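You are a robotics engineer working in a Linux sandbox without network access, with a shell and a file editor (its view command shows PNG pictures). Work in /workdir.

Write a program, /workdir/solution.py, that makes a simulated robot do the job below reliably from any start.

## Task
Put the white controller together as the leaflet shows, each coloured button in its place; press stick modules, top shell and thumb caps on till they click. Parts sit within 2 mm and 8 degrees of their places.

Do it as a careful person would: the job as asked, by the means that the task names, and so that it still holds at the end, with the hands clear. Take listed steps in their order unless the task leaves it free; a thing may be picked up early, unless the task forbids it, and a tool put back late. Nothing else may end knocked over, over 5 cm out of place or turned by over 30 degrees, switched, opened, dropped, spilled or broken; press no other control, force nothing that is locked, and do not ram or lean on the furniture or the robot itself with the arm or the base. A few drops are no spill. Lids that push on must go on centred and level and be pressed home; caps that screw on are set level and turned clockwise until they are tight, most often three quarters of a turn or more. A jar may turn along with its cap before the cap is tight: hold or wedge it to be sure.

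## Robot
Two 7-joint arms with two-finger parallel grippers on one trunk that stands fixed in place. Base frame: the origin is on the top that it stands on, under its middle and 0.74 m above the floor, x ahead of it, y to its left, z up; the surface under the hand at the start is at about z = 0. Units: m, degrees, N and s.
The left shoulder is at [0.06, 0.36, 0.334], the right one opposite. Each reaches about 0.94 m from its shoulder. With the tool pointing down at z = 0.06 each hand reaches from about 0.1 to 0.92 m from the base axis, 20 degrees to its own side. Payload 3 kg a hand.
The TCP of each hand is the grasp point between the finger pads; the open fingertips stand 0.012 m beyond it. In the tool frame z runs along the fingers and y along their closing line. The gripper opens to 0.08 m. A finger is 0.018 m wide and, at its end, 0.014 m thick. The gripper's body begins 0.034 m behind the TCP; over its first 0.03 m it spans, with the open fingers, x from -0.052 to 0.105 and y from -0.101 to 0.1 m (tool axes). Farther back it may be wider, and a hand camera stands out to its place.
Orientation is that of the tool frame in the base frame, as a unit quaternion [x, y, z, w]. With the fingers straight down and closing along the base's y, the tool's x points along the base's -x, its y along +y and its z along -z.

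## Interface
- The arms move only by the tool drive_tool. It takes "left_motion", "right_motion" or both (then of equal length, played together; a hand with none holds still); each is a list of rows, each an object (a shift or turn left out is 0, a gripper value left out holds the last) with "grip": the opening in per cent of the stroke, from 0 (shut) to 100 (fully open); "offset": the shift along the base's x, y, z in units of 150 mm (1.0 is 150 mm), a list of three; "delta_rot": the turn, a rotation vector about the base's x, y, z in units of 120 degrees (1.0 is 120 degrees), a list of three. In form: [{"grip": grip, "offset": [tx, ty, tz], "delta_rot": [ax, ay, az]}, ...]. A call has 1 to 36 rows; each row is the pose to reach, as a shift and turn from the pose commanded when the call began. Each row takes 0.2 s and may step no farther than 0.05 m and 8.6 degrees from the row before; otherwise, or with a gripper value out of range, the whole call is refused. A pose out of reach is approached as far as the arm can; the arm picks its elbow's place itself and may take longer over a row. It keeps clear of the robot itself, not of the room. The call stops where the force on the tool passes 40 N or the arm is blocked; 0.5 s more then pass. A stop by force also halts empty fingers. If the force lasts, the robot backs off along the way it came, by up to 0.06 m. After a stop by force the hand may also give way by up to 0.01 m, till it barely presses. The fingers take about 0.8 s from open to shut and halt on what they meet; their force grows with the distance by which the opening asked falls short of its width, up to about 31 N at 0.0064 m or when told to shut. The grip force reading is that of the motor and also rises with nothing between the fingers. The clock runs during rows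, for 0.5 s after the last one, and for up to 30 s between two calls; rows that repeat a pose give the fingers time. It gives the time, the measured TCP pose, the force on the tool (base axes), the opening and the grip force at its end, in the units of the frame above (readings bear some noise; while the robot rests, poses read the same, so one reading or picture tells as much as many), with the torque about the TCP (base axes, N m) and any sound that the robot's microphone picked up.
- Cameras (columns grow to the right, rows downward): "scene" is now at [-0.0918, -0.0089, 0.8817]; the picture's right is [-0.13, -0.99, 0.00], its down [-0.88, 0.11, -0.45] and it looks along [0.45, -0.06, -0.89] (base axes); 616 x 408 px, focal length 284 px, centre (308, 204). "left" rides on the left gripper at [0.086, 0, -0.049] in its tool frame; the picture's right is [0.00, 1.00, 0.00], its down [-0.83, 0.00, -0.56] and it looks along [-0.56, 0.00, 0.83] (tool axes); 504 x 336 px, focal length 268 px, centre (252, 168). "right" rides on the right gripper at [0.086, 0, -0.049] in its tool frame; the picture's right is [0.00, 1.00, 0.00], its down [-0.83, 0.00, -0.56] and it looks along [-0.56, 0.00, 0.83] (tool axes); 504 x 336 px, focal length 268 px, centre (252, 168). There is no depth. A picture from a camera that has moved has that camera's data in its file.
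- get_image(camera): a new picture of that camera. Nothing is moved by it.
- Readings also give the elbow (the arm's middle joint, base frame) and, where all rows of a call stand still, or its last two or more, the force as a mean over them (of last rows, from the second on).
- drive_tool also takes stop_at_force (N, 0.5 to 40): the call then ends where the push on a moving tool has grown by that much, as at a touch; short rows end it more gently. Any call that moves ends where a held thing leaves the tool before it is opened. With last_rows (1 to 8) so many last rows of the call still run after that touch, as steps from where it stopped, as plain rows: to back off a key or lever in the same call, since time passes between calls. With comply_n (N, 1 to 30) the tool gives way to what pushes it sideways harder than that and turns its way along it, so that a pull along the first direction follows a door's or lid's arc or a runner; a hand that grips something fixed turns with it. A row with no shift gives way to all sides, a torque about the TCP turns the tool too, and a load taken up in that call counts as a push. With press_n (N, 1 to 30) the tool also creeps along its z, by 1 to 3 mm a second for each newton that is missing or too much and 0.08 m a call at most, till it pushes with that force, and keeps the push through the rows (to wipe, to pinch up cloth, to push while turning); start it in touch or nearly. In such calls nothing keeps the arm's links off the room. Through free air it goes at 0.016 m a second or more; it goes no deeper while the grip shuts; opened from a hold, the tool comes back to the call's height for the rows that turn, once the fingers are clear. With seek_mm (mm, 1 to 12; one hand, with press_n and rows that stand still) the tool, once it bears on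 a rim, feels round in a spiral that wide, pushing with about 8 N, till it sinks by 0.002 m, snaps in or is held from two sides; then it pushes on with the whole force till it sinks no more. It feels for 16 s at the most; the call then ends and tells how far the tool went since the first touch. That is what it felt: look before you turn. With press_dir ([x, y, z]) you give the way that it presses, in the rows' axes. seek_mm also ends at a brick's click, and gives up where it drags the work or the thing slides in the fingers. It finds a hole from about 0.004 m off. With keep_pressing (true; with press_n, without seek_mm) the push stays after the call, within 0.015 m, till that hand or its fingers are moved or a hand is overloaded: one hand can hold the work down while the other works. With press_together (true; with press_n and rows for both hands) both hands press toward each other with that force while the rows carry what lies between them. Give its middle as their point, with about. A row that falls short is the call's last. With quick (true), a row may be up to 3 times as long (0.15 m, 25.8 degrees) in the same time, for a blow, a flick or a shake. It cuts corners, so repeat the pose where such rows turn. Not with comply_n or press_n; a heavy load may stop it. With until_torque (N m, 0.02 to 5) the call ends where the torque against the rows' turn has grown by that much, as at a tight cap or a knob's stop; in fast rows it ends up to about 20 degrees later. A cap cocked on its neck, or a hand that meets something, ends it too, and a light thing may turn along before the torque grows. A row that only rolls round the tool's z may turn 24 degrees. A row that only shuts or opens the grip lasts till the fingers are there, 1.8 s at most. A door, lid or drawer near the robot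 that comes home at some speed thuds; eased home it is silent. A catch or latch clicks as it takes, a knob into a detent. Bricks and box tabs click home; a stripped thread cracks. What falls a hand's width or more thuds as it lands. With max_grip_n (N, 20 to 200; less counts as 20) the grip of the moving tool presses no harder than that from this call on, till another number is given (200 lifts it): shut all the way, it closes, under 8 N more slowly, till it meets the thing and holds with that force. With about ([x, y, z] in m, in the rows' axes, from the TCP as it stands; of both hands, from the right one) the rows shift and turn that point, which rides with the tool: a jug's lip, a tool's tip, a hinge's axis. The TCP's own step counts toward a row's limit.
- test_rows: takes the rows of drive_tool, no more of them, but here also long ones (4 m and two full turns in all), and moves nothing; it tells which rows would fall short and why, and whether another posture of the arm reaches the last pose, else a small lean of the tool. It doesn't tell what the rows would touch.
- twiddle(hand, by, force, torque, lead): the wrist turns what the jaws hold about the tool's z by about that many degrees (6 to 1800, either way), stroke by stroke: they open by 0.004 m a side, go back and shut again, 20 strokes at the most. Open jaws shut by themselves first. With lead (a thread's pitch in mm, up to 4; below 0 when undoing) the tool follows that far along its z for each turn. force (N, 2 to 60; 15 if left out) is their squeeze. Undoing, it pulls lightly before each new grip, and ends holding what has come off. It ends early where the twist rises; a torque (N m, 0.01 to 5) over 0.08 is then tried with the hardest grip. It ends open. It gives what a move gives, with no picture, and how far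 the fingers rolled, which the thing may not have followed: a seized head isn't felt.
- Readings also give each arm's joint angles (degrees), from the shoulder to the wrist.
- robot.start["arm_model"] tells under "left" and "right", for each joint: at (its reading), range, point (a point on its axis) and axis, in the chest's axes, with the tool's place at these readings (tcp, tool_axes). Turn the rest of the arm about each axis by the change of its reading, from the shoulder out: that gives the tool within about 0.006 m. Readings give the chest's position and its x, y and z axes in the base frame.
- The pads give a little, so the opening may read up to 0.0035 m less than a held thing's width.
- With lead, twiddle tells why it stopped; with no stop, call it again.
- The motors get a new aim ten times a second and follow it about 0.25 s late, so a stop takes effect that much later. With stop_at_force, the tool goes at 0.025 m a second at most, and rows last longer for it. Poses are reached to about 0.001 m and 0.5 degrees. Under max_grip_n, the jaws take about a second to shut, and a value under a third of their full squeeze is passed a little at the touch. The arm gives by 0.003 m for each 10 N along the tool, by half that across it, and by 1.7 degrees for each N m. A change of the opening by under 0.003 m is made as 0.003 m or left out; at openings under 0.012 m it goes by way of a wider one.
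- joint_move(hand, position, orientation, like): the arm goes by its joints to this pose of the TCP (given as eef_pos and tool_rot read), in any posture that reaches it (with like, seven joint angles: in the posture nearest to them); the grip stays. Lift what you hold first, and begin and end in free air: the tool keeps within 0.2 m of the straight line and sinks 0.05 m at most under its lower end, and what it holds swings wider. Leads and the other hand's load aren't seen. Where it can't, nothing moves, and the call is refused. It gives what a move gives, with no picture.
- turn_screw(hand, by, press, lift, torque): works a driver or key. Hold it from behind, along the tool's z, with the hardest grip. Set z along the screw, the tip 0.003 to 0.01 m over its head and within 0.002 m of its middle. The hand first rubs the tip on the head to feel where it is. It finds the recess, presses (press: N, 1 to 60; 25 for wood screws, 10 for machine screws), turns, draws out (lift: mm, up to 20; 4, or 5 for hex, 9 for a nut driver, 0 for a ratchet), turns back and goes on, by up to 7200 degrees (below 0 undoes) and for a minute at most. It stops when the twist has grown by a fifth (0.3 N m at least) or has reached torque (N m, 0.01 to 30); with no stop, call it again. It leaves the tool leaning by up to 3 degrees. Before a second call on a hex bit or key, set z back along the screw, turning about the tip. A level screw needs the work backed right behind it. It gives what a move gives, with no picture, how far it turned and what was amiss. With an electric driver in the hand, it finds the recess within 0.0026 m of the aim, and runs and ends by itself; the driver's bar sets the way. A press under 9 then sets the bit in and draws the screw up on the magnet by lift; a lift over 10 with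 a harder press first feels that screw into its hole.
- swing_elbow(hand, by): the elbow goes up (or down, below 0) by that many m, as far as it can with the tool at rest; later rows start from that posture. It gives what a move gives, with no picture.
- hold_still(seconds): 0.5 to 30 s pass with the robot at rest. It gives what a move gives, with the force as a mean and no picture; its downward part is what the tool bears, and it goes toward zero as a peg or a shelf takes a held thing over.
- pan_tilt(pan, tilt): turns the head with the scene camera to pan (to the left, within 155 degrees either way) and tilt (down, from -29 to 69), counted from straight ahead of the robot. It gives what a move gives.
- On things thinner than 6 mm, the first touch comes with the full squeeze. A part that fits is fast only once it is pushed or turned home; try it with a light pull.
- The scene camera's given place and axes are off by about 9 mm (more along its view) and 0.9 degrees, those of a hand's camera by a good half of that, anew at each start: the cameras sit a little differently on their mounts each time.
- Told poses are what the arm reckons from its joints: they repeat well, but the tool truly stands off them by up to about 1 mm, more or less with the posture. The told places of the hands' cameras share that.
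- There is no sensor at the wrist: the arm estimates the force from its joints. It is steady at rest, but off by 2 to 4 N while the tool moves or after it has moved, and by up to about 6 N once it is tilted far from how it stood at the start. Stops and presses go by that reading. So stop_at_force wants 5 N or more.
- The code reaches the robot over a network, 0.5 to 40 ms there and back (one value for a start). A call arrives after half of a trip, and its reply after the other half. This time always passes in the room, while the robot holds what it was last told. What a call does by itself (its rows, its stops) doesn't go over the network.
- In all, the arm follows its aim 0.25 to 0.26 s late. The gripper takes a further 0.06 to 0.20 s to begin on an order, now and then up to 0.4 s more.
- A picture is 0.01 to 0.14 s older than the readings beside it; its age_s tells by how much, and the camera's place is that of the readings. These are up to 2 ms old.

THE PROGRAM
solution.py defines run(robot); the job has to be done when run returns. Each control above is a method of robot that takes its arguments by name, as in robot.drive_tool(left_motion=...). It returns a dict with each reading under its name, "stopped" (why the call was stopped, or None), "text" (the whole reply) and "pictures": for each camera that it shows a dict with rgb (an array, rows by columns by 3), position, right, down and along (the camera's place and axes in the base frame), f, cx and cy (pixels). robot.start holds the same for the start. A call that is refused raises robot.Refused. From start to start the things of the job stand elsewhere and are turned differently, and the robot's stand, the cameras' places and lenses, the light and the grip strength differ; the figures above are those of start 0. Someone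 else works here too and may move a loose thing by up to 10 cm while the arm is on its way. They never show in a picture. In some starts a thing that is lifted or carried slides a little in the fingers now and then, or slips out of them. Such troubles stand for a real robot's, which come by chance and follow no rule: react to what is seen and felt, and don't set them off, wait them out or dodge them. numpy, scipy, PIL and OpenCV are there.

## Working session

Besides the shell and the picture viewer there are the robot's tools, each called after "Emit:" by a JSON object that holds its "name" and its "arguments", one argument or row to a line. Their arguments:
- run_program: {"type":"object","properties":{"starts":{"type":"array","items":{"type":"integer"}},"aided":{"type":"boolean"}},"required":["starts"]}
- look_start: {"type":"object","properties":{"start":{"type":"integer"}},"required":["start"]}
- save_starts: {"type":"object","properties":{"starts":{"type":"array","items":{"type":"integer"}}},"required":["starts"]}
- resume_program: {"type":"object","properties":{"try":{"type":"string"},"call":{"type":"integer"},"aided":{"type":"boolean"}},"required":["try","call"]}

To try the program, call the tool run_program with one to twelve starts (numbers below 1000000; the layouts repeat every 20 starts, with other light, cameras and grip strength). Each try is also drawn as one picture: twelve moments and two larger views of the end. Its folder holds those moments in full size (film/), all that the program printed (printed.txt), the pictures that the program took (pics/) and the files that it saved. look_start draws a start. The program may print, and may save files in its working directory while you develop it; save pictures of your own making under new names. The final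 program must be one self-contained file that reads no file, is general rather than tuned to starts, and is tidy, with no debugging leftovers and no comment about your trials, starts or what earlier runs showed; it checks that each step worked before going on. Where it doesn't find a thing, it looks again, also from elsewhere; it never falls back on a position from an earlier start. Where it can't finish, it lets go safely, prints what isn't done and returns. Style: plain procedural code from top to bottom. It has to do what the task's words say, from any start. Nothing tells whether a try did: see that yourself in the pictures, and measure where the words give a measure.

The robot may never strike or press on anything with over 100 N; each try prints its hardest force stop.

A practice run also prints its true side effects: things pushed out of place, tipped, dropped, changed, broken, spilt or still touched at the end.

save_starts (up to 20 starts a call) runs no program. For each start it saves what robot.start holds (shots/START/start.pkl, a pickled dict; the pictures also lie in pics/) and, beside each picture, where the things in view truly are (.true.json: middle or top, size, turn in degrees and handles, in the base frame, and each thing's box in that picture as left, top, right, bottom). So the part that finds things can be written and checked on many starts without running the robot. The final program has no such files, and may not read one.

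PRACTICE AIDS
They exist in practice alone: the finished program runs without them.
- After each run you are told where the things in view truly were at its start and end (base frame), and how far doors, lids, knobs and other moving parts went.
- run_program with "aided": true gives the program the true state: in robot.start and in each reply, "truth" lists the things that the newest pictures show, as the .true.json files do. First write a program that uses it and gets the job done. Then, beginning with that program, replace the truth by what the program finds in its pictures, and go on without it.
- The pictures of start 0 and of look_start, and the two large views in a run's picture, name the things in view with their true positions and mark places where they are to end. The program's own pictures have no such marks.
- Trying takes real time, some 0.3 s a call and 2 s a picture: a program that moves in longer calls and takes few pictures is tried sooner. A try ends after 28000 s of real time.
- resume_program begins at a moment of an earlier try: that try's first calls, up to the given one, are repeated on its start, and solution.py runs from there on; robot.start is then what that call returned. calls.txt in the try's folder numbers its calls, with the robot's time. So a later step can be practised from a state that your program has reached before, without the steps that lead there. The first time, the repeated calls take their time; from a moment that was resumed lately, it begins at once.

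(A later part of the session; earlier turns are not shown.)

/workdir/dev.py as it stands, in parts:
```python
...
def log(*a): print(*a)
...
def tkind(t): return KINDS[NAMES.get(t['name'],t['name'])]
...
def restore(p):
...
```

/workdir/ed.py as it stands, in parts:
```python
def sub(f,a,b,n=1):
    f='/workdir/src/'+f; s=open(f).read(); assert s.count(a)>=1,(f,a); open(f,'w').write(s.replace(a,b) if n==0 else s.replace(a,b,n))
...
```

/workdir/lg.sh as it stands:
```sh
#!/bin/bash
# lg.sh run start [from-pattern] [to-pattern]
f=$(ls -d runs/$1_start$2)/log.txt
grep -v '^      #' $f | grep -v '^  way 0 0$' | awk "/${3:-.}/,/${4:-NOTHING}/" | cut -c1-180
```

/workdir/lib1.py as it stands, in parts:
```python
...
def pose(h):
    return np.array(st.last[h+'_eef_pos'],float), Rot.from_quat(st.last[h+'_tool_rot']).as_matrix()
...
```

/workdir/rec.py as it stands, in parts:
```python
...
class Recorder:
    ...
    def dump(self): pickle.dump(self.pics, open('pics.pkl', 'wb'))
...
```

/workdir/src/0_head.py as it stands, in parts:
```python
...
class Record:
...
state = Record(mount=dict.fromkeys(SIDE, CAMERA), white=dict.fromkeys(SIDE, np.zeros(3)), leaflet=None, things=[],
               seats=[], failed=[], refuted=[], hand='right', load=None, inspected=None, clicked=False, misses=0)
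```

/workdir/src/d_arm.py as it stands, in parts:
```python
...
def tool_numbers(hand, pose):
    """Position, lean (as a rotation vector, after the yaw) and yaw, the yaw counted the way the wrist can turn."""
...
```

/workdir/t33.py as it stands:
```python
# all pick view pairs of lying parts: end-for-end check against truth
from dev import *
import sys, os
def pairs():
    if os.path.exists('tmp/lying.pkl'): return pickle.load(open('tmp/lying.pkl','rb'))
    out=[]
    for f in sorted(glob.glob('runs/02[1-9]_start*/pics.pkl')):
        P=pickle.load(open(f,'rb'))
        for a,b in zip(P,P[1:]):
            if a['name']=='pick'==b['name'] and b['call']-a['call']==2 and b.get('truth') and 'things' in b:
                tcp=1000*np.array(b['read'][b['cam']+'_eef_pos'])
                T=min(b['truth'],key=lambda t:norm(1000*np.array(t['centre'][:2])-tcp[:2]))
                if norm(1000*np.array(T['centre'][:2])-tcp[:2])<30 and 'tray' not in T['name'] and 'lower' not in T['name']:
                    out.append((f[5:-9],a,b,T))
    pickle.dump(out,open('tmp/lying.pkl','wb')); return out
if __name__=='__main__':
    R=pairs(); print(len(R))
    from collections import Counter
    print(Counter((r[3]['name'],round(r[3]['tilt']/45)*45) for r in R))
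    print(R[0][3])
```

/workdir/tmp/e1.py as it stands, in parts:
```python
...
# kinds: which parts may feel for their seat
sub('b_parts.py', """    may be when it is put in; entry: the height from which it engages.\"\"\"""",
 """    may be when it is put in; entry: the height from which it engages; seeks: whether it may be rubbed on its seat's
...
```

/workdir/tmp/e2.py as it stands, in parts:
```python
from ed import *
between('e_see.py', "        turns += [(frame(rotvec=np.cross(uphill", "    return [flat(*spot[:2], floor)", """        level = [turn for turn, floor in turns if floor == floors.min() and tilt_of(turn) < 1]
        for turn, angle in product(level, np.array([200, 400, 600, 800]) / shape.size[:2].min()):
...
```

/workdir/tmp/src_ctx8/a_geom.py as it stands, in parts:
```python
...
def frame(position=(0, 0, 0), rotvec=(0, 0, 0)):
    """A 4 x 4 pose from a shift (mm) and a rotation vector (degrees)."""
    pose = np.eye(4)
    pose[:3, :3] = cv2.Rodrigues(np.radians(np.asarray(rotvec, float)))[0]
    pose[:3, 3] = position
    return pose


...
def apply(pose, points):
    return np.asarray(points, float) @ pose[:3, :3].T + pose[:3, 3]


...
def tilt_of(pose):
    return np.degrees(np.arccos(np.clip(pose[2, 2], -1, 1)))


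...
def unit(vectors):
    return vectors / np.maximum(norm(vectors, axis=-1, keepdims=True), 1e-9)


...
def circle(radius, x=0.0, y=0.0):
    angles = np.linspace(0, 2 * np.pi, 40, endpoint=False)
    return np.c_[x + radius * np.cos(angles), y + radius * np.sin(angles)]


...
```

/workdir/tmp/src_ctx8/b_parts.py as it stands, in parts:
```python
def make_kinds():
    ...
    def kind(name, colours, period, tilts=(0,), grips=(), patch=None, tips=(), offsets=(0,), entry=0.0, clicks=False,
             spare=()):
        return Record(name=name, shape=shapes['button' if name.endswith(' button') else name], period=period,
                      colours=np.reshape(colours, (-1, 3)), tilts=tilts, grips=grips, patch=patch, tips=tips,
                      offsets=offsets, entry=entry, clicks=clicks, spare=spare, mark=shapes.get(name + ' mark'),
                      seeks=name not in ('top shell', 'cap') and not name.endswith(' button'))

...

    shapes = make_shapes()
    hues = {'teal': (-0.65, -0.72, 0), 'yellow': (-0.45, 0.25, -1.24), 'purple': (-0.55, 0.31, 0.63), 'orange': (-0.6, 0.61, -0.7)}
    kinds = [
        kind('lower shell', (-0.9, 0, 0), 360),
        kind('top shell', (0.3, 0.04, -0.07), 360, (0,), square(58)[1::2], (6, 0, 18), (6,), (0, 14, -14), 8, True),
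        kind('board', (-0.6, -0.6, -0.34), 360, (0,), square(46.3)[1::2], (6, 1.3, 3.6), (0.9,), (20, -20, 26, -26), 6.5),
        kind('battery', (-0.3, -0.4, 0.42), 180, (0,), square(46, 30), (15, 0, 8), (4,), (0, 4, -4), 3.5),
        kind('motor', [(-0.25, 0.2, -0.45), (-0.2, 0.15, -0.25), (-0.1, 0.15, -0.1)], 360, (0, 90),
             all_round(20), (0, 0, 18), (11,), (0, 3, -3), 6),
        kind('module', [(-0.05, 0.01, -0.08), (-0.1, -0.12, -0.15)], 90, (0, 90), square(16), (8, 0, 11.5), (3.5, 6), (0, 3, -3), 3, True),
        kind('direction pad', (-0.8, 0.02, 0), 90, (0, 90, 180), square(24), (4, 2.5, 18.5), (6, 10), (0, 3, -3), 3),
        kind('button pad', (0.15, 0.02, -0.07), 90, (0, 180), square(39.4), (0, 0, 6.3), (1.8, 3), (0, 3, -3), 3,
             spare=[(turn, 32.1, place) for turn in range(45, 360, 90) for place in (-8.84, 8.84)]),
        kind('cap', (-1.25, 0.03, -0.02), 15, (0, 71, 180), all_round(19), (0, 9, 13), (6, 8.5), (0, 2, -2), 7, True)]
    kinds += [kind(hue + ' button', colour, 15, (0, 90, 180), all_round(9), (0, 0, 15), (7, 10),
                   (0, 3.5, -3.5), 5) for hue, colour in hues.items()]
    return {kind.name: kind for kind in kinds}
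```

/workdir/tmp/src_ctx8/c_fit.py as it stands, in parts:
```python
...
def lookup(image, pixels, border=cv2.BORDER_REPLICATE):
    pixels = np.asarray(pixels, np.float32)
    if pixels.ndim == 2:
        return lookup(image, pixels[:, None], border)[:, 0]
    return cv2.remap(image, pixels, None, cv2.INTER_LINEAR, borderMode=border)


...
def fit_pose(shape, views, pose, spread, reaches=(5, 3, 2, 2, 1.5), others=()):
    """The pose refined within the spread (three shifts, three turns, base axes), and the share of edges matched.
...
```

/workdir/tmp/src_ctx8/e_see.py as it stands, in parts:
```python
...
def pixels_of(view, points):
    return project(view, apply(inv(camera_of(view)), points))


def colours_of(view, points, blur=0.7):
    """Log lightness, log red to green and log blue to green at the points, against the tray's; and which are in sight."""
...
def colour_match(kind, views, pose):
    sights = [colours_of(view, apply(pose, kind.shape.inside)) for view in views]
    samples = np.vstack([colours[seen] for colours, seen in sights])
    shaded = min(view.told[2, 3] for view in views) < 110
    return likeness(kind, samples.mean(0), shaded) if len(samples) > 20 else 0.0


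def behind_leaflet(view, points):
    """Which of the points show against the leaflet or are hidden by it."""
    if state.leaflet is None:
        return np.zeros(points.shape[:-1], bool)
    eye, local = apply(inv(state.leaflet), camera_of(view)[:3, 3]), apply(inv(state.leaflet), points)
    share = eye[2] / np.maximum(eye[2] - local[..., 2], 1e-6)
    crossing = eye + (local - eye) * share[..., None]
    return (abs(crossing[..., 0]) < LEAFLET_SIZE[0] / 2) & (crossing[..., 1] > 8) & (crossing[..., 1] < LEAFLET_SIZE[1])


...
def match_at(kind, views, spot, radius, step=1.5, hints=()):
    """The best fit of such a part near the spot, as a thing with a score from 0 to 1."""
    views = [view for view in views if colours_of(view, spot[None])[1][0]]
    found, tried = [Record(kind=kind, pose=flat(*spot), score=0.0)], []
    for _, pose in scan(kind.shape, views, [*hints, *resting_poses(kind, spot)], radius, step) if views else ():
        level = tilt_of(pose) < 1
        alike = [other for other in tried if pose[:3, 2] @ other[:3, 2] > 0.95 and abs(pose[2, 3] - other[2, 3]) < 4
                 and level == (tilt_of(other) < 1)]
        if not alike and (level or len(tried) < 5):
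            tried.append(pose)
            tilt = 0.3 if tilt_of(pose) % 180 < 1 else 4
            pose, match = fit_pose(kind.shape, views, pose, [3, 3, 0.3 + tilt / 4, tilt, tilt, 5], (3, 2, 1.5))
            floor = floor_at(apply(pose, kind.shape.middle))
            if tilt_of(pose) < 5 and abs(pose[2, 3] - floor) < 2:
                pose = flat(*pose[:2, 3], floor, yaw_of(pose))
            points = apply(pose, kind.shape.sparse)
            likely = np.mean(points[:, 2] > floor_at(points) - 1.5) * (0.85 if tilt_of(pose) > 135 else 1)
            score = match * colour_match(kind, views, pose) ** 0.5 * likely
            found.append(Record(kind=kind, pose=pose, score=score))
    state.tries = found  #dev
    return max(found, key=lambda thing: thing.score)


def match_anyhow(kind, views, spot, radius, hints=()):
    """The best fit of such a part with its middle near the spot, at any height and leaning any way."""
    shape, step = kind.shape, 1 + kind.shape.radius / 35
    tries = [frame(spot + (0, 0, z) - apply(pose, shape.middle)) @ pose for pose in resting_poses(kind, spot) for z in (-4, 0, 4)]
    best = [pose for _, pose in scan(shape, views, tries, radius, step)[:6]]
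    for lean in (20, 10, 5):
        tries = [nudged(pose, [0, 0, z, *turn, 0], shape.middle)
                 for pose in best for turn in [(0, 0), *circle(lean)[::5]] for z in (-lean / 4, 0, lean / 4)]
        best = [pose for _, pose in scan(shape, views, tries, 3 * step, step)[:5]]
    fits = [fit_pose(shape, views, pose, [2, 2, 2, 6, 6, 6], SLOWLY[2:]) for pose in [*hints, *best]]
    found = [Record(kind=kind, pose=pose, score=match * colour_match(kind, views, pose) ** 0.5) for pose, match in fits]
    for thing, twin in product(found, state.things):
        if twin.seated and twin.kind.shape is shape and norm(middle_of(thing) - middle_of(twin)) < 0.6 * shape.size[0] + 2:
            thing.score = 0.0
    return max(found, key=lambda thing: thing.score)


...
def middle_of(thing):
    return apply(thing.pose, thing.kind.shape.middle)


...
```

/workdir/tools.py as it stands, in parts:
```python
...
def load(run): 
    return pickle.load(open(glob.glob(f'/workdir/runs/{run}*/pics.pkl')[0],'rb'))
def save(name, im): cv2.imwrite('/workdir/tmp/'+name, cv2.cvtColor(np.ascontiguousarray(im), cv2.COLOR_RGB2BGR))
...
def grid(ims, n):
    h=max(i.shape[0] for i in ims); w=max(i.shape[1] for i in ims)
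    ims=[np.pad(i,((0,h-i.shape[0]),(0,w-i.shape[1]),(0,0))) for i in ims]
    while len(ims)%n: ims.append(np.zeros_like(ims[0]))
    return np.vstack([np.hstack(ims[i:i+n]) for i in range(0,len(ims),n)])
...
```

View /workdir/tmp/v.png

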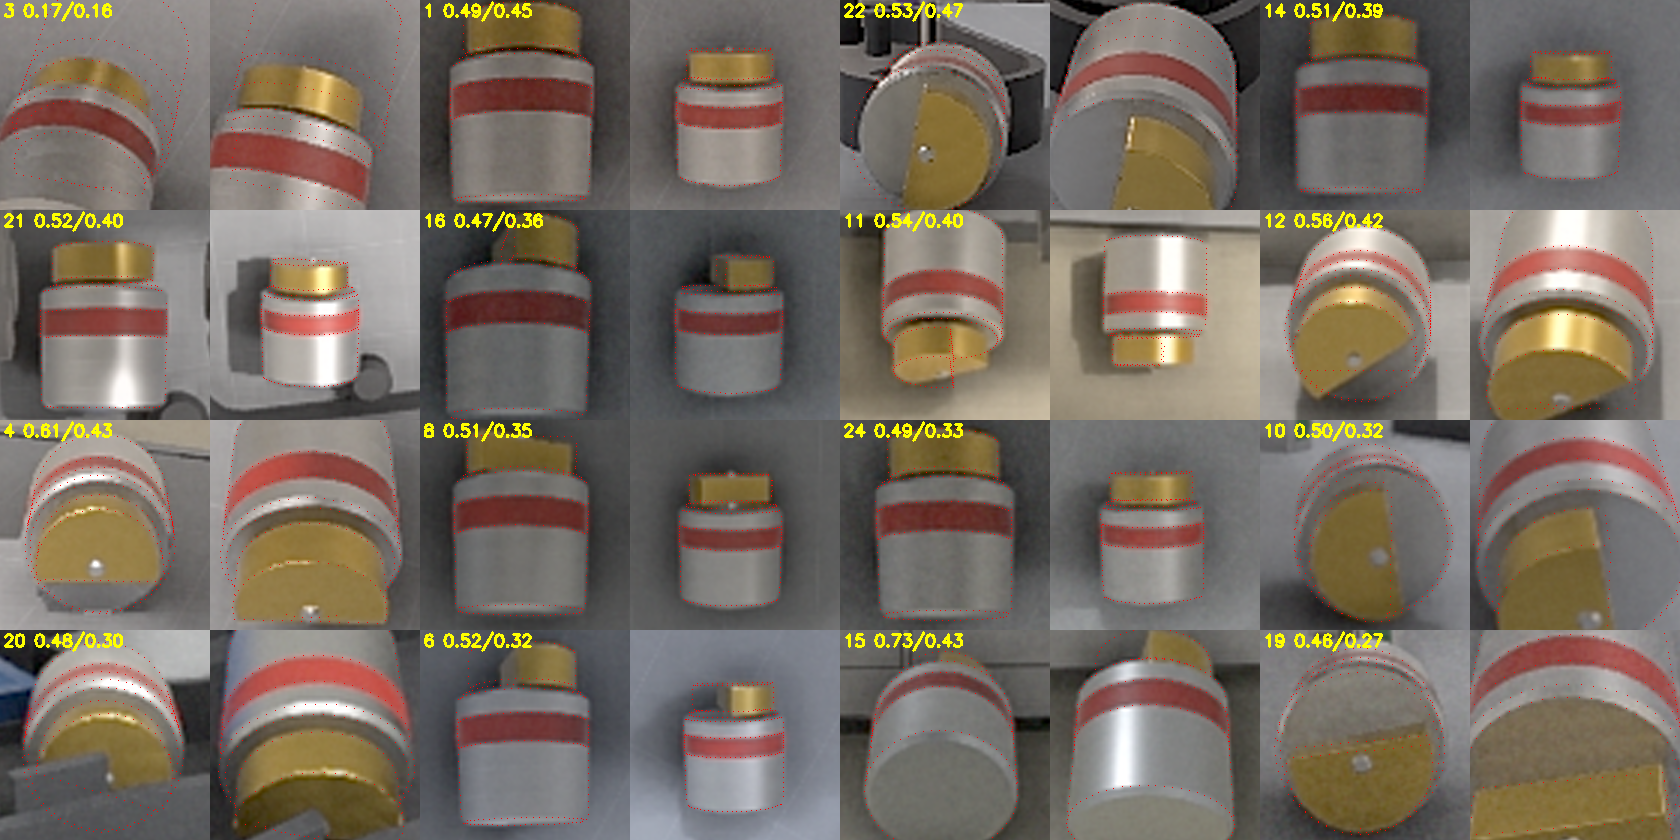

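```bash
cd /workdir; python - <<'EOF'
from ed import *
sub('e_see.py','''def behind_leaflet(''','''def trust_in(kind, views, pose, match):
    """The score of a pose at which that share of edges is matched: the colours must be the kind's, and those of a
    marked part must grow warmer toward its mark."""
    score = match * colour_match(kind, views, pose) ** 0.5
    if kind.mark is not None:
        sights = [colours_of(view, apply(pose, kind.shape.inside)) for view in views]
        heights = kind.shape.inside[:, 2] - kind.shape.inside[:, 2].mean()
        warming = np.mean([colours @ (0, 1, -1) * heights * seen for colours, seen in sights])
        state.warming = warming  #dev
        score *= np.interp(warming, (-0.2, 0.1), (0.6, 1))
    return score


def behind_leaflet(''')
sub('e_see.py','''            score = match * colour_match(kind, views, pose) ** 0.5 * likely
            found.append(Record(kind=kind, pose=pose, score=score))''','''            found.append(Record(kind=kind, pose=pose, score=likely * trust_in(kind, views, pose, match)))''')
sub('e_see.py','score=match * colour_match(kind, views, pose) ** 0.5) for','score=trust_in(kind, views, pose, match)) for')
sub('b_parts.py','360, (0, 90),\n','360, (0, 90, 180),\n')
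EOF
cat > t35.py <<'EOF'
from t33 import *
import multiprocessing as mp
R=[r for r in pairs() if 'motor' in r[3]['name']]
def one(i):
    run,a,b,T=R[i]; va=restore(a); vb=restore(b); kind=tkind(T); c=1000*np.array(T['centre'])
    mine=[t for t in state.things if t.kind is kind and not t.seated]
    t=min(mine,key=lambda t:norm(middle_of(t)-c))
    s=match_at(kind,[va,vb],middle_of(t),12,1.0,[t.pose])
    fl=max([o for o in state.tries if o.pose[:3,2]@s.pose[:3,2]<-0.5],key=lambda o:o.score,default=s)
    trust_in(kind,[va,vb],s.pose,1); w=state.warming; trust_in(kind,[va,vb],fl.pose,1)
    return T['tilt'],round(tilt_of(s.pose)),s.score,fl.score,w,state.warming,tool_numbers(b['cam'],vb.told)[4],run,b['call']
with mp.Pool(2) as pool: O=pool.map(one,range(len(R)))
for o in O:
    if o[0]>45 or o[4]<0.3 or o[2]<0.45: print('%d %d %.2f/%.2f warm %.2f/%.2f lean %.0f %s %d'%o)
EOF
export OMP_NUM_THREADS=1 OPENBLAS_NUM_THREADS=1; time python t35.py
```

```text
90 91 0.76/0.23 warm 0.56/-0.48 lean -11 025_start24 112
90 91 0.49/0.27 warm 1.48/-0.92 lean 51 025_start24 132
90 91 0.19/0.10 warm -1.29/0.49 lean -0 025_start24 151
90 89 0.17/0.10 warm 0.83/-0.42 lean -0 025_start24 173
90 89 0.61/0.28 warm 1.23/0.75 lean -22 025_start24 202
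90 91 0.70/0.20 warm 0.18/-0.28 lean -11 025_start26 112
90 92 0.52/0.32 warm 1.23/0.84 lean 51 025_start26 131
90 91 0.75/0.22 warm 0.77/-0.40 lean 0 025_start30 88
90 91 0.51/0.35 warm 1.59/0.56 lean 51 025_start30 136
0 0 0.45/0.17 warm 1.27/-0.21 lean 0 025_start39 108
0 0 0.37/0.15 warm 0.92/-0.25 lean -0 025_start39 130
90 91 0.73/0.21 warm 0.55/-0.25 lean -11 028_start13 275
90 89 0.50/0.25 warm 0.84/1.23 lean -32 028_start13 293
90 92 0.54/0.37 warm 1.40/0.04 lean 26 028_start16 218
90 90 0.56/0.42 warm 1.44/0.84 lean -22 028_start16 234
90 91 0.74/0.22 warm 0.56/-0.40 lean -11 028_start4 125
90 93 0.51/0.39 warm 1.46/0.76 lean 51 028_start4 143
90 91 0.73/0.26 warm 0.31/-0.32 lean -11 028_start6 121
90 92 0.47/0.22 warm 1.46/-1.29 lean 51 028_start6 138
90 91 0.64/0.17 warm 0.31/-0.39 lean 0 029_start10 97
90 92 0.76/0.22 warm 0.60/-0.23 lean -0 029_start10 143
90 88 0.46/0.24 warm 0.86/0.13 lean -32 029_start10 233
90 90 0.48/0.26 warm 0.56/0.01 lean -22 029_start22 243
90 93 0.52/0.40 warm 1.46/0.79 lean 51 029_start22 586
90 90 0.47/0.32 warm 0.78/-0.43 lean -32 029_start23 272
180 180 0.47/0.14 warm 0.36/-0.23 lean 0 029_start23 321
90 91 0.68/0.20 warm 0.93/-0.46 lean -0 029_start36 224
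90 93 0.49/0.33 warm 1.51/0.41 lean 51 029_start36 241
73 75 0.49/0.49 warm 0.96/0.96 lean 39 029_start9 277
real	1m39.920s
user	3m0.850s
sys	0m0.674s
```

```bash
cd /workdir; export OMP_NUM_THREADS=1 OPENBLAS_NUM_THREADS=1; python t34.py module | head -8; cp tmp/v.png tmp/v1.png; python t34.py "teal,orange,yellow,purple" | head -12
```

```text
10 025_start31 #191 lean -32 module 0.55/0.54 t90 0.3s
31 029_start11 #355 lean -32 module 0.56/0.55 t90 0.3s
29 029_start10 #796 lean -22 module 0.55/0.53 t89 0.3s
20 028_start13 #568 lean -22 module 0.56/0.54 t89 0.3s
16 028_start0 #254 lean -32 module 0.65/0.59 t90 0.3s
34 029_start19 #285 lean -0 module 0.61/0.55 t90 0.3s
19 028_start12 #378 lean -32 module 0.44/0.40 t90 0.3s
37 029_start35 #457 lean -22 module 0.65/0.58 t91 0.3s
2 025_start38 #608 lean -11 orange button 0.63/0.63 t90 0.1s
7 028_start13 #965 lean -32 purple button 0.57/0.56 t91 0.1s
32 029_start9 #852 lean -22 orange button 0.29/0.28 t83 0.1s
19 029_start10 #1239 lean -32 orange button 0.62/0.61 t91 0.1s
22 029_start19 #430 lean -0 teal button 0.44/0.43 t91 0.2s
5 025_start39 #346 lean 51 teal button 0.60/0.59 t89 0.2s
20 029_start10 #1259 lean 51 orange button 0.69/0.68 t90 0.1s
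17 029_start10 #1199 lean -32 orange button 0.62/0.60 t92 0.2s
24 029_start19 #466 lean 51 teal button 0.67/0.65 t90 0.1s
13 029_start10 #933 lean -0 teal button 0.51/0.49 t91 0.1s
6 025_start39 #363 lean 51 teal button 0.61/0.58 t89 0.1s
21 029_start10 #1280 lean -32 orange button 0.66/0.63 t90 0.1s
```

View /workdir/tmp/v.png

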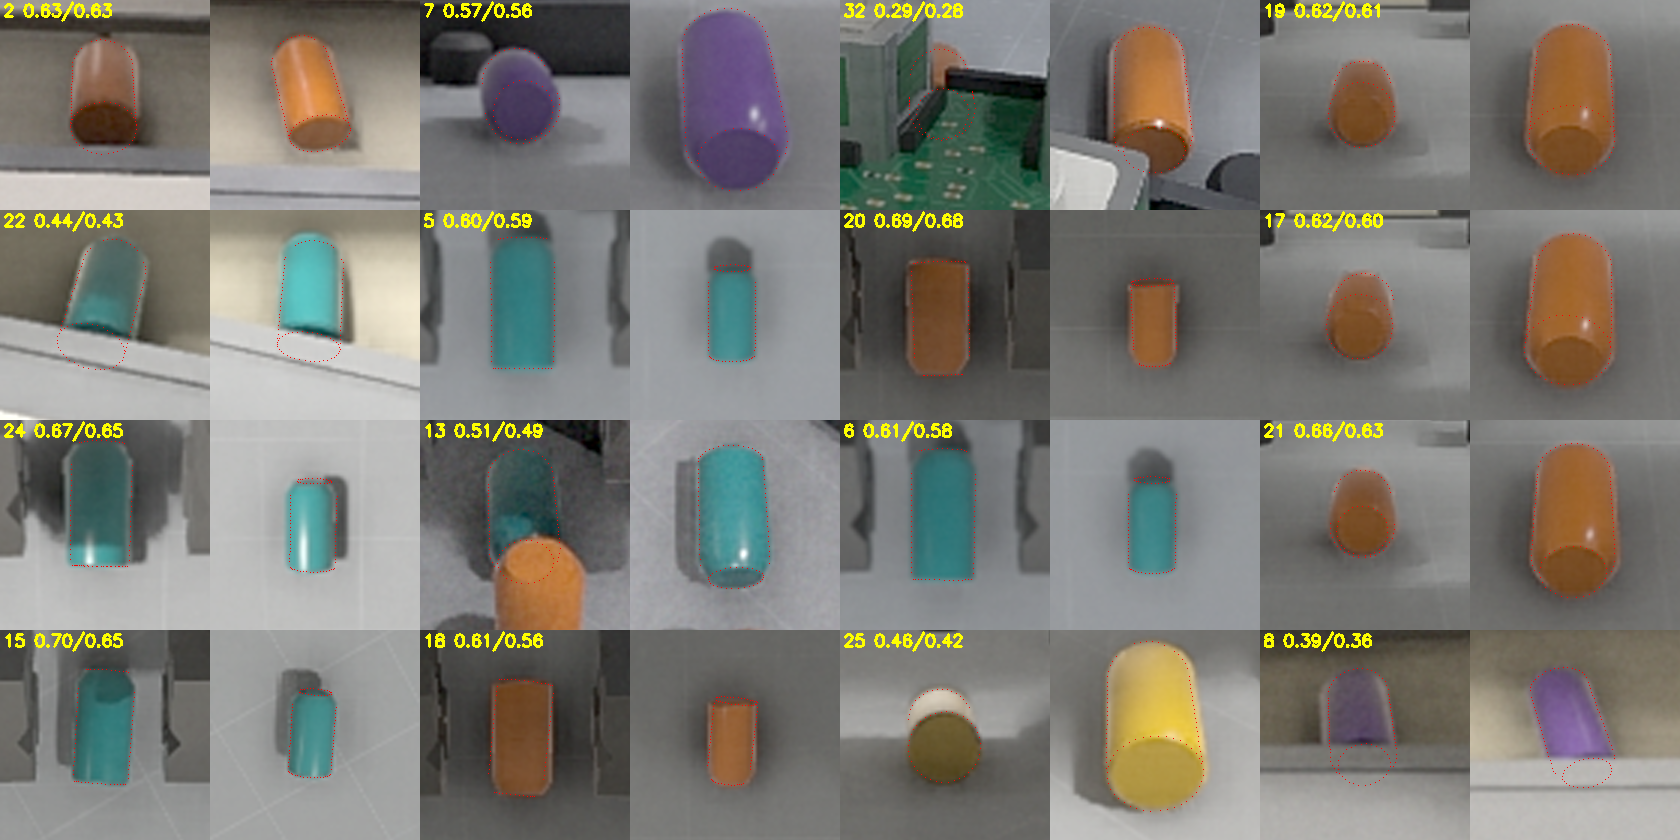

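View /workdir/tmp/v1.png

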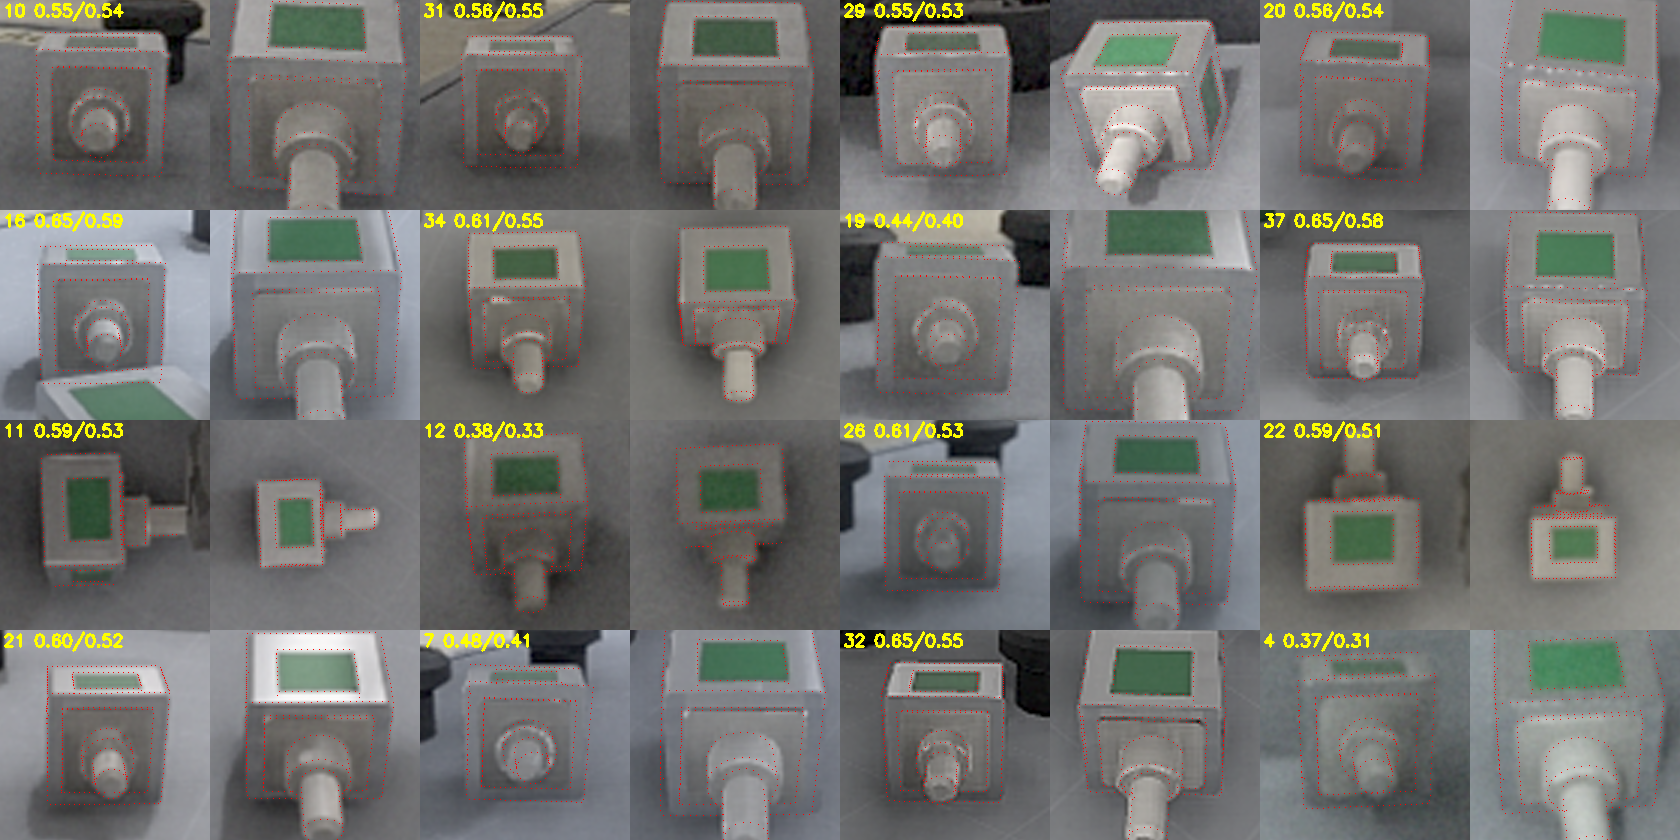

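```bash
cd /workdir; ./lg.sh 029 10 "STEP orange" "STEP top" | grep "plan\|seen\|put down\|taken\|DROP\|LOST\|CHECK\|FAIL\|found orange" | cut -c1-140; cat > t36.py <<'EOF'
from t33 import *
import multiprocessing as mp
R=[r for r in pairs() if r[3]['name'].endswith(' button') and r[3]['tilt']<10]
def one(i):
    run,a,b,T=R[i]; va=restore(a); vb=restore(b); kind=tkind(T); c=1000*np.array(T['centre'])
    mine=[t for t in state.things if t.kind is kind and not t.seated]
    t=min(mine,key=lambda t:norm(middle_of(t)-c))
    s=match_at(kind,[va,vb],middle_of(t),12,1.0,[t.pose])
    up=max([o.score for o in state.tries if tilt_of(o.pose)<20],default=0); dn=max([o.score/0.85 for o in state.tries if tilt_of(o.pose)>160],default=0)
    return up,dn,dn/max(up,.01)
with mp.Pool(2) as pool: O=np.array(pool.map(one,range(len(R))))
print(len(O),np.percentile(O[:,2],[0,10,25,50,75,90,100]))
EOF
export OMP_NUM_THREADS=1 OPENBLAS_NUM_THREADS=1; python t36.py
```

```text
  plan orange button right direct [403.26  53.7   29.13   0.     0.     0.    29.84] 19
  seen orange button [405.61  55.79  15.63] moved [-0.69  0.35  0.  ] tilt 0.0 yaw -0 score 0.70
  plan orange button right direct [402.49  54.11  29.13   0.     0.     0.    28.35] 19
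  taken 0.53 [ 2.65 -0.63  0.02] gap 8.2
  DROP orange button 25 20
  LOST
  found orange button [337.25 -73.82  11.55] tilt 90 score 0.54
  plan orange button left move [337.14 -74.81  20.25   0.     0.     0.   -96.65] 19
  seen orange button [336.99 -73.96  11.5 ] moved [-0.27 -0.14 -0.04] tilt 89.7 yaw 83 score 0.57
  plan orange button left move [336.88 -74.95  20.17   0.     0.     0.   -96.45] 19
  taken 0.71 [-0.32  0.01 -0.02] gap 8.2
  put down [ 336.93 -130.11   20.63   -0.     -0.31    0.   -180.  ] tilt 90.0
  plan orange button left move [ 342.88 -130.3    23.73    0.    -32.      0.   -179.66] 19
  seen orange button [ 337.76 -130.32   12.44] moved [-0.13  0.01  0.34] tilt 92.0 yaw 178 score 0.62
  plan orange button left move [ 338.75 -130.35   22.77    0.      0.      0.   -181.73] 19
  taken 0.89 [-0.6   0.09 -0.01] gap 8.2
  put down [ 336.62 -130.11   21.95   -0.     -1.96    0.      0.  ] tilt 90.0
  plan orange button left move [ 343.01 -129.92   23.62   -0.     51.      0.     -0.23] 19
  seen orange button [ 337.88 -129.98   11.7 ] moved [-0.13 -0.08 -0.67] tilt 89.7 yaw 174 score 0.61
  plan orange button left move [ 338.87 -130.09   20.37    0.      0.      0.     -6.46] 19
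  taken 0.85 [-1.27 -0.04 -0.02] gap 8.2
  put down [ 337.13 -130.11   20.13   -0.     -0.33    0.   -180.  ] tilt 90.0
  plan orange button left move [ 343.03 -129.94   22.92   -0.    -32.      0.   -179.54] 19
  seen orange button [ 337.06 -130.01   12.35] moved [-0.98 -0.03  1.05] tilt 91.4 yaw -180 score 0.62
  plan orange button left move [ 338.06 -130.     20.93    0.      0.      0.   -179.69] 19
  taken 0.74 [-0.94  0.05  0.01] gap 8.2
  put down [ 336.45 -130.11   21.44    0.     -1.38    0.     -0.  ] tilt 90.0
  plan orange button left move [ 343.05 -129.77   23.32   -0.     51.      0.     -0.11] 19
  seen orange button [ 337.29 -130.32   11.24] moved [-0.76 -0.55 -0.85] tilt 89.8 yaw -178 score 0.69
  plan orange button left move [ 338.29 -130.29   19.91    0.      0.      0.      1.6 ] 19
  taken 0.71 [-2.31  0.01  0.  ] gap 8.2
  put down [ 336.97 -130.11   20.19   -0.     -0.2     0.   -180.  ] tilt 90.0
  plan orange button left move [ 342.54 -130.18   23.46    0.    -32.      0.   -179.77] 19
  seen orange button [ 337.01 -130.29   11.77] moved [-0.53 -0.09 -0.06] tilt 90.3 yaw 1 score 0.66
  plan orange button left move [ 342.01 -130.24   23.39   -0.    -32.      0.   -179.5 ] 19
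  taken 0.66 [-0.45  0.16  0.01] gap 8.2
  put down [ 348.08 -130.08   22.47   -0.     51.      0.     -0.  ] tilt 7.3425269373524875
  plan orange button left direct [ 335.05 -130.36   29.13    0.      0.      0.     -0.06] 19
  seen orange button [ 338.67 -130.4    15.63] moved [ 0.12 -0.03  0.  ] tilt 0.0 yaw 179 score 0.78
  plan orange button left direct [ 335.1  -130.3    29.13    0.      0.      0.     -1.4 ] 19
  taken 0.89 [-0.87 -0.01  0.01] gap 8.2
  CHECK orange button 0.68 [-0.57  0.1  -0.11] [0.15 0.76 0.37] False 0.68 0.63
140 [0.   0.78 0.81 0.86 0.92 0.97 4.45]
```

```bash
cd /workdir; cat > t37.py <<'EOF'
from t33 import *
import multiprocessing as mp
R=[r for r in pairs() if r[3]['name'].endswith(' button')]
def flipped(kind,pose): return pose@frame((0,0,17),(180,0,0))
def outline_misses(kind, views, pose, dbg=None):
    ways=circle(1.0); smooth=np.c_[np.ones(40),ways,ways[:,0]*ways[:,1],ways[:,0]**2]
    out=[]
    for view in views:
        colours_of(view,pose[None,:3,3])
        rims=[pixels_of(view,apply(p,kind.shape.points)) for p in (pose,flipped(kind,pose))]
        lo,hi=rims[0].min(0)-5,rims[0].max(0)+5
        pix=np.moveaxis(np.mgrid[lo[0]:hi[0]:0.25,lo[1]:hi[1]:0.25],0,-1)
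        rgb=lookup(view.rgb.astype(np.float32),pix)
        if MODE==0:
            chroma=lookup(view.fields['colour',0.7],pix)[...,1:]@unit(kind.colours[0,1:])
        else:
            logs=np.log(rgb+6); chroma=np.dstack([logs[...,0]-logs[...,1],logs[...,2]-logs[...,1]])@unit(kind.colours[0,1:])
        outer=np.median(np.r_[chroma[0],chroma[-1],chroma[:,0],chroma[:,-1]]); inner=np.percentile(chroma,85)
        lab=ndimage.label(chroma>outer+LEVEL*(inner-outer))[0]
        mask=lab==np.argmax(np.bincount(lab[lab>0]))
        h=(pix[mask]@ways.T).max(0)
        res=[]
        for rim in rims:
            left=h-(rim@ways.T).max(0); left-=smooth@pinv(smooth)@left; res.append(np.sqrt((left**2).mean()))
        out.append(res)
        if dbg is not None:
            im=gam(rgb.astype(np.uint8),0.7).copy(); e=mask&~ndimage.binary_erosion(mask); im[e]=(255,255,255); im=im.transpose(1,0,2)[::-1,::-1]
            t=np.zeros((230,200,3),np.uint8); im=im[:230,:200]; t[:im.shape[0],:im.shape[1]]=im; dbg.append(t)
    return np.array(out)
def fit(i):
    run,a,b,T=R[i]; va=restore(a); vb=restore(b); kind=tkind(T); c=1000*np.array(T['centre'])
    mine=[t for t in state.things if t.kind is kind and not t.seated]
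    t=min(mine,key=lambda t:norm(middle_of(t)-c))
    s=match_at(kind,[va,vb],middle_of(t),12,1.0,[t.pose]); return s.pose,s.score
if not os.path.exists('tmp/bfit.pkl'):
    with mp.Pool(2) as pool: pickle.dump(pool.map(fit,range(len(R))),open('tmp/bfit.pkl','wb'))
F=pickle.load(open('tmp/bfit.pkl','rb'))
def one(i):
    run,a,b,T=R[i]; va=restore(a); vb=restore(b); kind=tkind(T); dbg=[]
    m=outline_misses(kind,[va,vb],F[i][0],dbg)
    tile=np.hstack(dbg); cv2.putText(tile,'%d t%d %s'%(i,T['tilt'],' '.join('%.2f'%x for x in m.ravel())),(3,16),0,0.5,(255,255,0),2)
    return T['tilt'],tilt_of(F[i][0]),F[i][1],m,tile
if __name__=='__main__':
  for MODE,LEVEL in ((1,0.3),(0,0.3),(0,0.5),(1,0.5)):
    with mp.Pool(2) as pool: O=pool.map(one,range(len(R)))
    S=np.array([o[3] for o in O if o[0]<10 and o[1]<10 and o[2]>0.27]); 
    print(MODE,LEVEL,len(S),'own',np.median(S[:,:,0],0),'flip',np.median(S[:,:,1],0),'ratio pct',np.percentile(S[:,:,1].sum(1)/S[:,:,0].sum(1),[0,2,5,10,50]),np.percentile(S[:,1,1]/S[:,1,0],[0,2,5,10,50]))
    L=np.array([o[3] for o in O if o[0]>45]); print('   lying',np.sort(L[:,:,1].sum(1)/L[:,:,0].sum(1)))
  O.sort(key=lambda o:o[3][:,1].sum()/o[3][:,0].sum())
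  save('v.png',grid([o[4] for o in O if o[2]>0.27][:20],4))
EOF
export OMP_NUM_THREADS=1 OPENBLAS_NUM_THREADS=1; python t37.py
```

```text
1 0.3 139 own [0.24 0.24] flip [0.26 0.51] ratio pct [0.67 0.8  0.91 1.11 1.53] [0.58 0.72 0.8  1.16 2.04]
   lying [0.52 0.59 0.76 0.76 0.77 0.78 1.01 1.12 1.17 1.23 1.23 1.24 1.33 1.34 1.35 1.37 1.52 1.58 1.59 1.63 1.76 1.77 1.84 1.84 1.9  1.91 1.99 2.04 2.09 2.27 2.27 2.28 2.34 2.41 2.79]
0 0.3 139 own [0.24 0.25] flip [0.26 0.5 ] ratio pct [0.66 0.78 0.99 1.13 1.5 ] [0.58 0.69 0.98 1.18 1.97]
   lying [0.52 0.59 0.75 0.77 0.78 0.83 1.02 1.13 1.16 1.19 1.23 1.24 1.32 1.32 1.35 1.37 1.4  1.53 1.63 1.65 1.66 1.72 1.73 1.74 1.88 1.88 1.89 1.94 1.97 2.21 2.21 2.21 2.26 2.27 2.84]
0 0.5 139 own [0.28 0.26] flip [0.29 0.5 ] ratio pct [0.68 0.7  0.72 0.97 1.46] [0.52 0.57 0.61 0.93 1.88]
   lying [0.53 0.58 0.74 0.75 0.82 0.82 0.95 0.97 1.02 1.12 1.13 1.16 1.22 1.24 1.25 1.28 1.29 1.37 1.37 1.65 1.66 1.81 1.83 1.83 1.84 1.85 1.88 1.92 1.99 2.13 2.17 2.18 2.27 2.38 2.56]
1 0.5 139 own [0.27 0.25] flip [0.28 0.51] ratio pct [0.69 0.71 0.74 0.98 1.51] [0.54 0.6  0.62 0.94 2.05]
   lying [0.47 0.58 0.64 0.75 0.77 0.81 0.95 1.03 1.05 1.11 1.13 1.23 1.24 1.3  1.31 1.31 1.32 1.36 1.52 1.63 1.74 1.86 1.89 1.92 1.94 1.97 2.   2.   2.14 2.18 2.26 2.4  2.42 2.63 2.71]
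```

View /workdir/tmp/v.png

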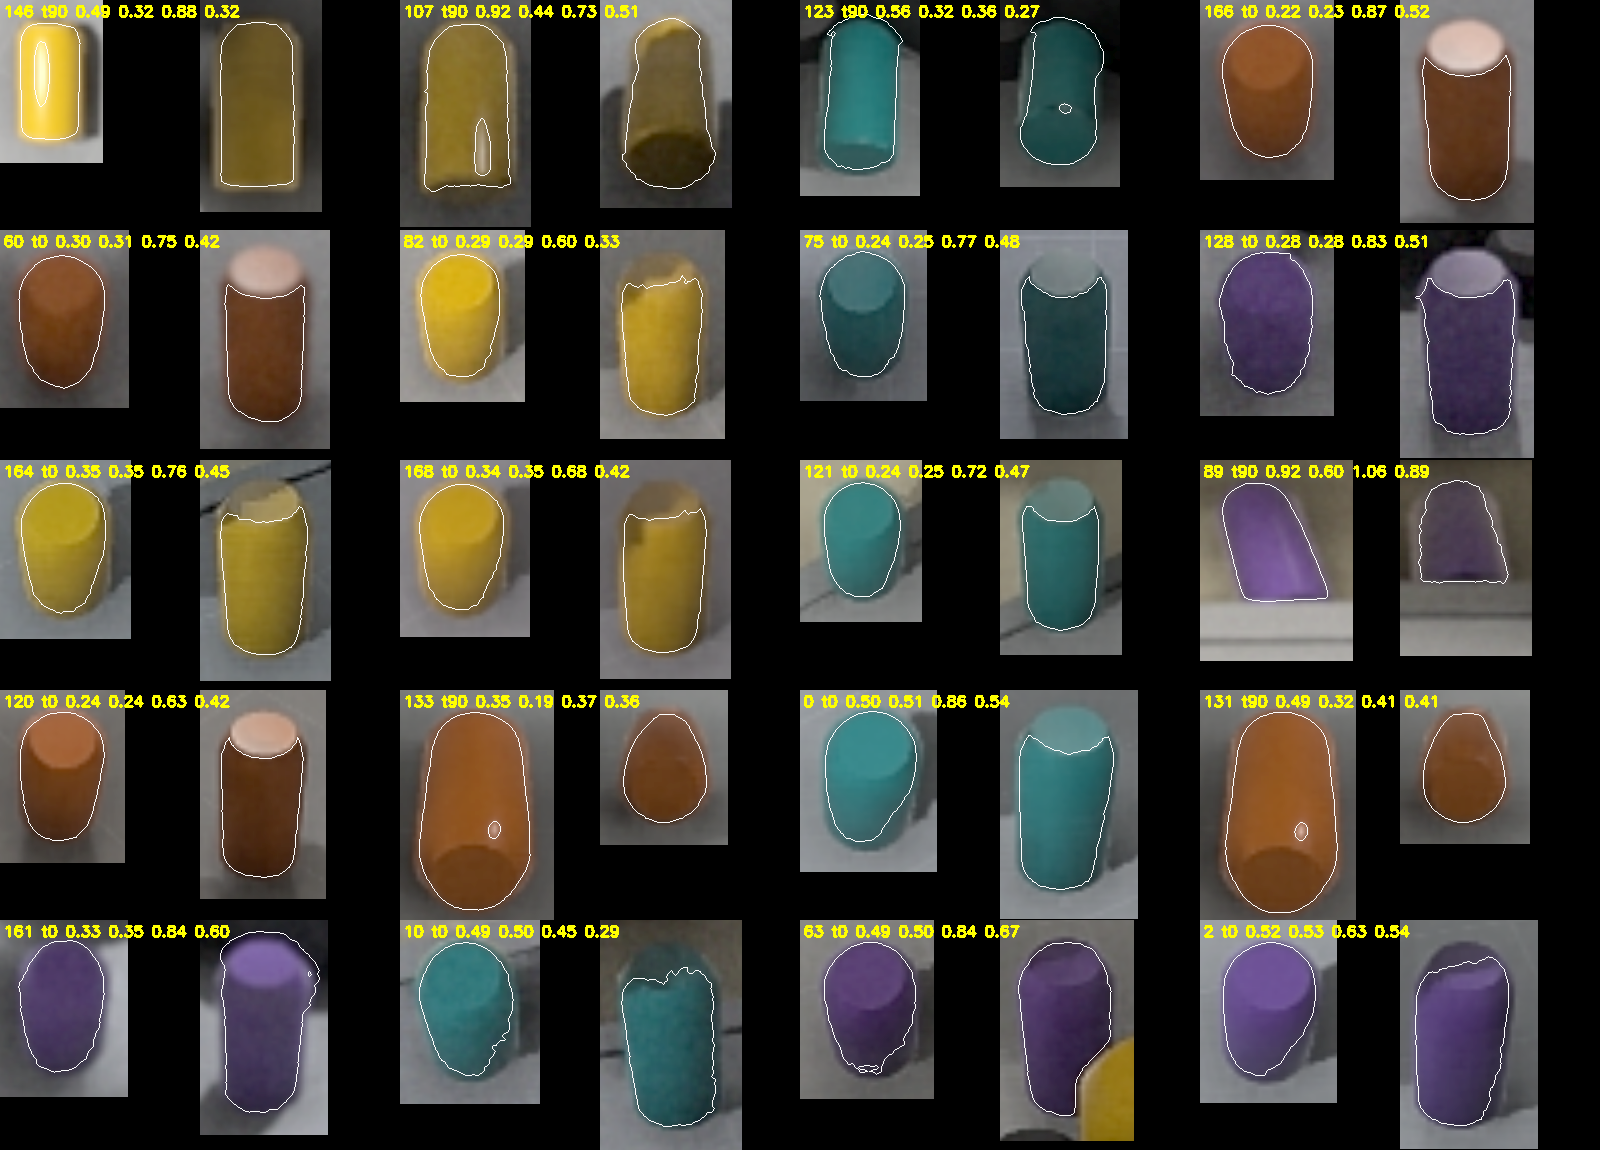

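```bash
cd /workdir; cat > t38.py <<'EOF'
import t37
from t37 import *
def two(i):
    run,a,b,T=R[i]; va=restore(a); vb=restore(b); kind=tkind(T); V=[va,vb]; pose=F[i][0]
    ms=[]
    for lv in (0.15,0.22,0.3,0.4):
        t37.MODE,t37.LEVEL=0,lv; m=outline_misses(kind,V,pose); ms.append(m)
    sp=[1,1,1,2,2,2]
    e=[fit_pose(kind.shape,V,p,sp,(3,2,1.5))[1] for p in (pose,flipped(kind,pose))]
    return T['tilt'],tilt_of(pose),F[i][1],np.array(ms),e,i
with mp.Pool(2) as pool: O=pool.map(two,range(len(R)))
S=[o for o in O if o[0]<10 and o[1]<10 and o[2]>0.27]; Ly=[o for o in O if o[0]>45]
for lv in range(4):
  for k in (0,1,2,3,5):
    f=lambda o:np.log(o[3][lv][:,1].sum()/o[3][lv][:,0].sum())+k*np.log(o[4][0]/o[4][1])
    v=np.array([f(o) for o in S]); print(lv,k,np.sort(v)[:6],'med %.2f sd %.2f'%(np.median(v),v.std()))
print([(o[5],round(np.log(o[3][1][:,1].sum()/o[3][1][:,0].sum()),2),round(np.log(o[4][0]/o[4][1]),2)) for o in Ly])
EOF
export OMP_NUM_THREADS=1 OPENBLAS_NUM_THREADS=1; python t38.py | sed 's/np.float64//g'
```

```text
0 0 [-0.39 -0.28 -0.17 -0.14 -0.12 -0.11] med 0.40 sd 0.23
0 1 [-0.25 -0.24 -0.06  0.02  0.05  0.05] med 0.52 sd 0.25
0 2 [-0.23 -0.09  0.01  0.09  0.09  0.17] med 0.60 sd 0.30
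0 3 [-0.2   0.05  0.06  0.07  0.14  0.23] med 0.70 sd 0.37
0 5 [-0.16  0.02  0.2   0.23  0.24  0.25] med 0.95 sd 0.52
1 0 [-0.42 -0.4  -0.23 -0.17 -0.16 -0.1 ] med 0.40 sd 0.24
1 1 [-0.26 -0.2  -0.06  0.01  0.01  0.03] med 0.51 sd 0.26
1 2 [-0.18 -0.11  0.03  0.07  0.12  0.15] med 0.63 sd 0.30
1 3 [-0.16  0.01  0.04  0.12  0.19  0.22] med 0.72 sd 0.37
1 5 [-0.11 -0.04  0.2   0.21  0.21  0.26] med 0.94 sd 0.52
2 0 [-0.42 -0.39 -0.38 -0.22 -0.16 -0.16] med 0.40 sd 0.26
2 1 [-0.24 -0.19 -0.06 -0.03  0.01  0.01] med 0.52 sd 0.27
2 2 [-0.17 -0.09 -0.01  0.09  0.1   0.13] med 0.64 sd 0.31
2 3 [-0.15 -0.04  0.05  0.13  0.13  0.17] med 0.72 sd 0.36
2 5 [-0.1  -0.08  0.15  0.17  0.2   0.22] med 0.93 sd 0.51
3 0 [-0.41 -0.38 -0.36 -0.35 -0.35 -0.22] med 0.42 sd 0.28
3 1 [-0.23 -0.22 -0.19 -0.06 -0.05 -0.02] med 0.51 sd 0.28
3 2 [-0.17 -0.09 -0.08 -0.03  0.07  0.1 ] med 0.61 sd 0.32
3 3 [-0.15 -0.05  0.04  0.06  0.1   0.13] med 0.71 sd 0.37
3 5 [-0.1  -0.1   0.11  0.13  0.17  0.23] med 0.93 sd 0.51
[(6, (0.59), (0.24)), (7, (0.78), (0.16)), (51, (0.21), (0.08)), (52, (0.48), (-0.02)), (54, (0.78), (0.11)), (55, (0.85), (0.08)), (56, (0.82), (0.12)), (78, (0.31), (0.18)), (89, (-0.18), (0.09)), (90, (0.21), (0.38)), (107, (-0.66), (0.09)), (108, (0.42), (0.13)), (109, (0.47), (0.15)), (122, (0.18), (0.16)), (123, (-0.2), (0.13)), (124, (0.79), (0.1)), (130, (1.0), (0.28)), (131, (-0.25), (0.01)), (132, (0.29), (0.11)), (133, (-0.22), (-0.01)), (134, (0.51), (0.08)), (135, (0.29), (0.3)), (141, (0.49), (0.07)), (142, (0.48), (0.11)), (143, (0.58), (0.02)), (145, (0.26), (0.3)), (146, (-0.48), (0.04)), (147, (0.09), (0.27)), (153, (0.36), (0.09)), (154, (0.72), (0.01)), (155, (0.62), (0.09)), (156, (0.66), (0.09)), (171, (0.03), (-0.01)), (172, (0.17), (0.38)), (173, (0.68), (0.04))]
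```

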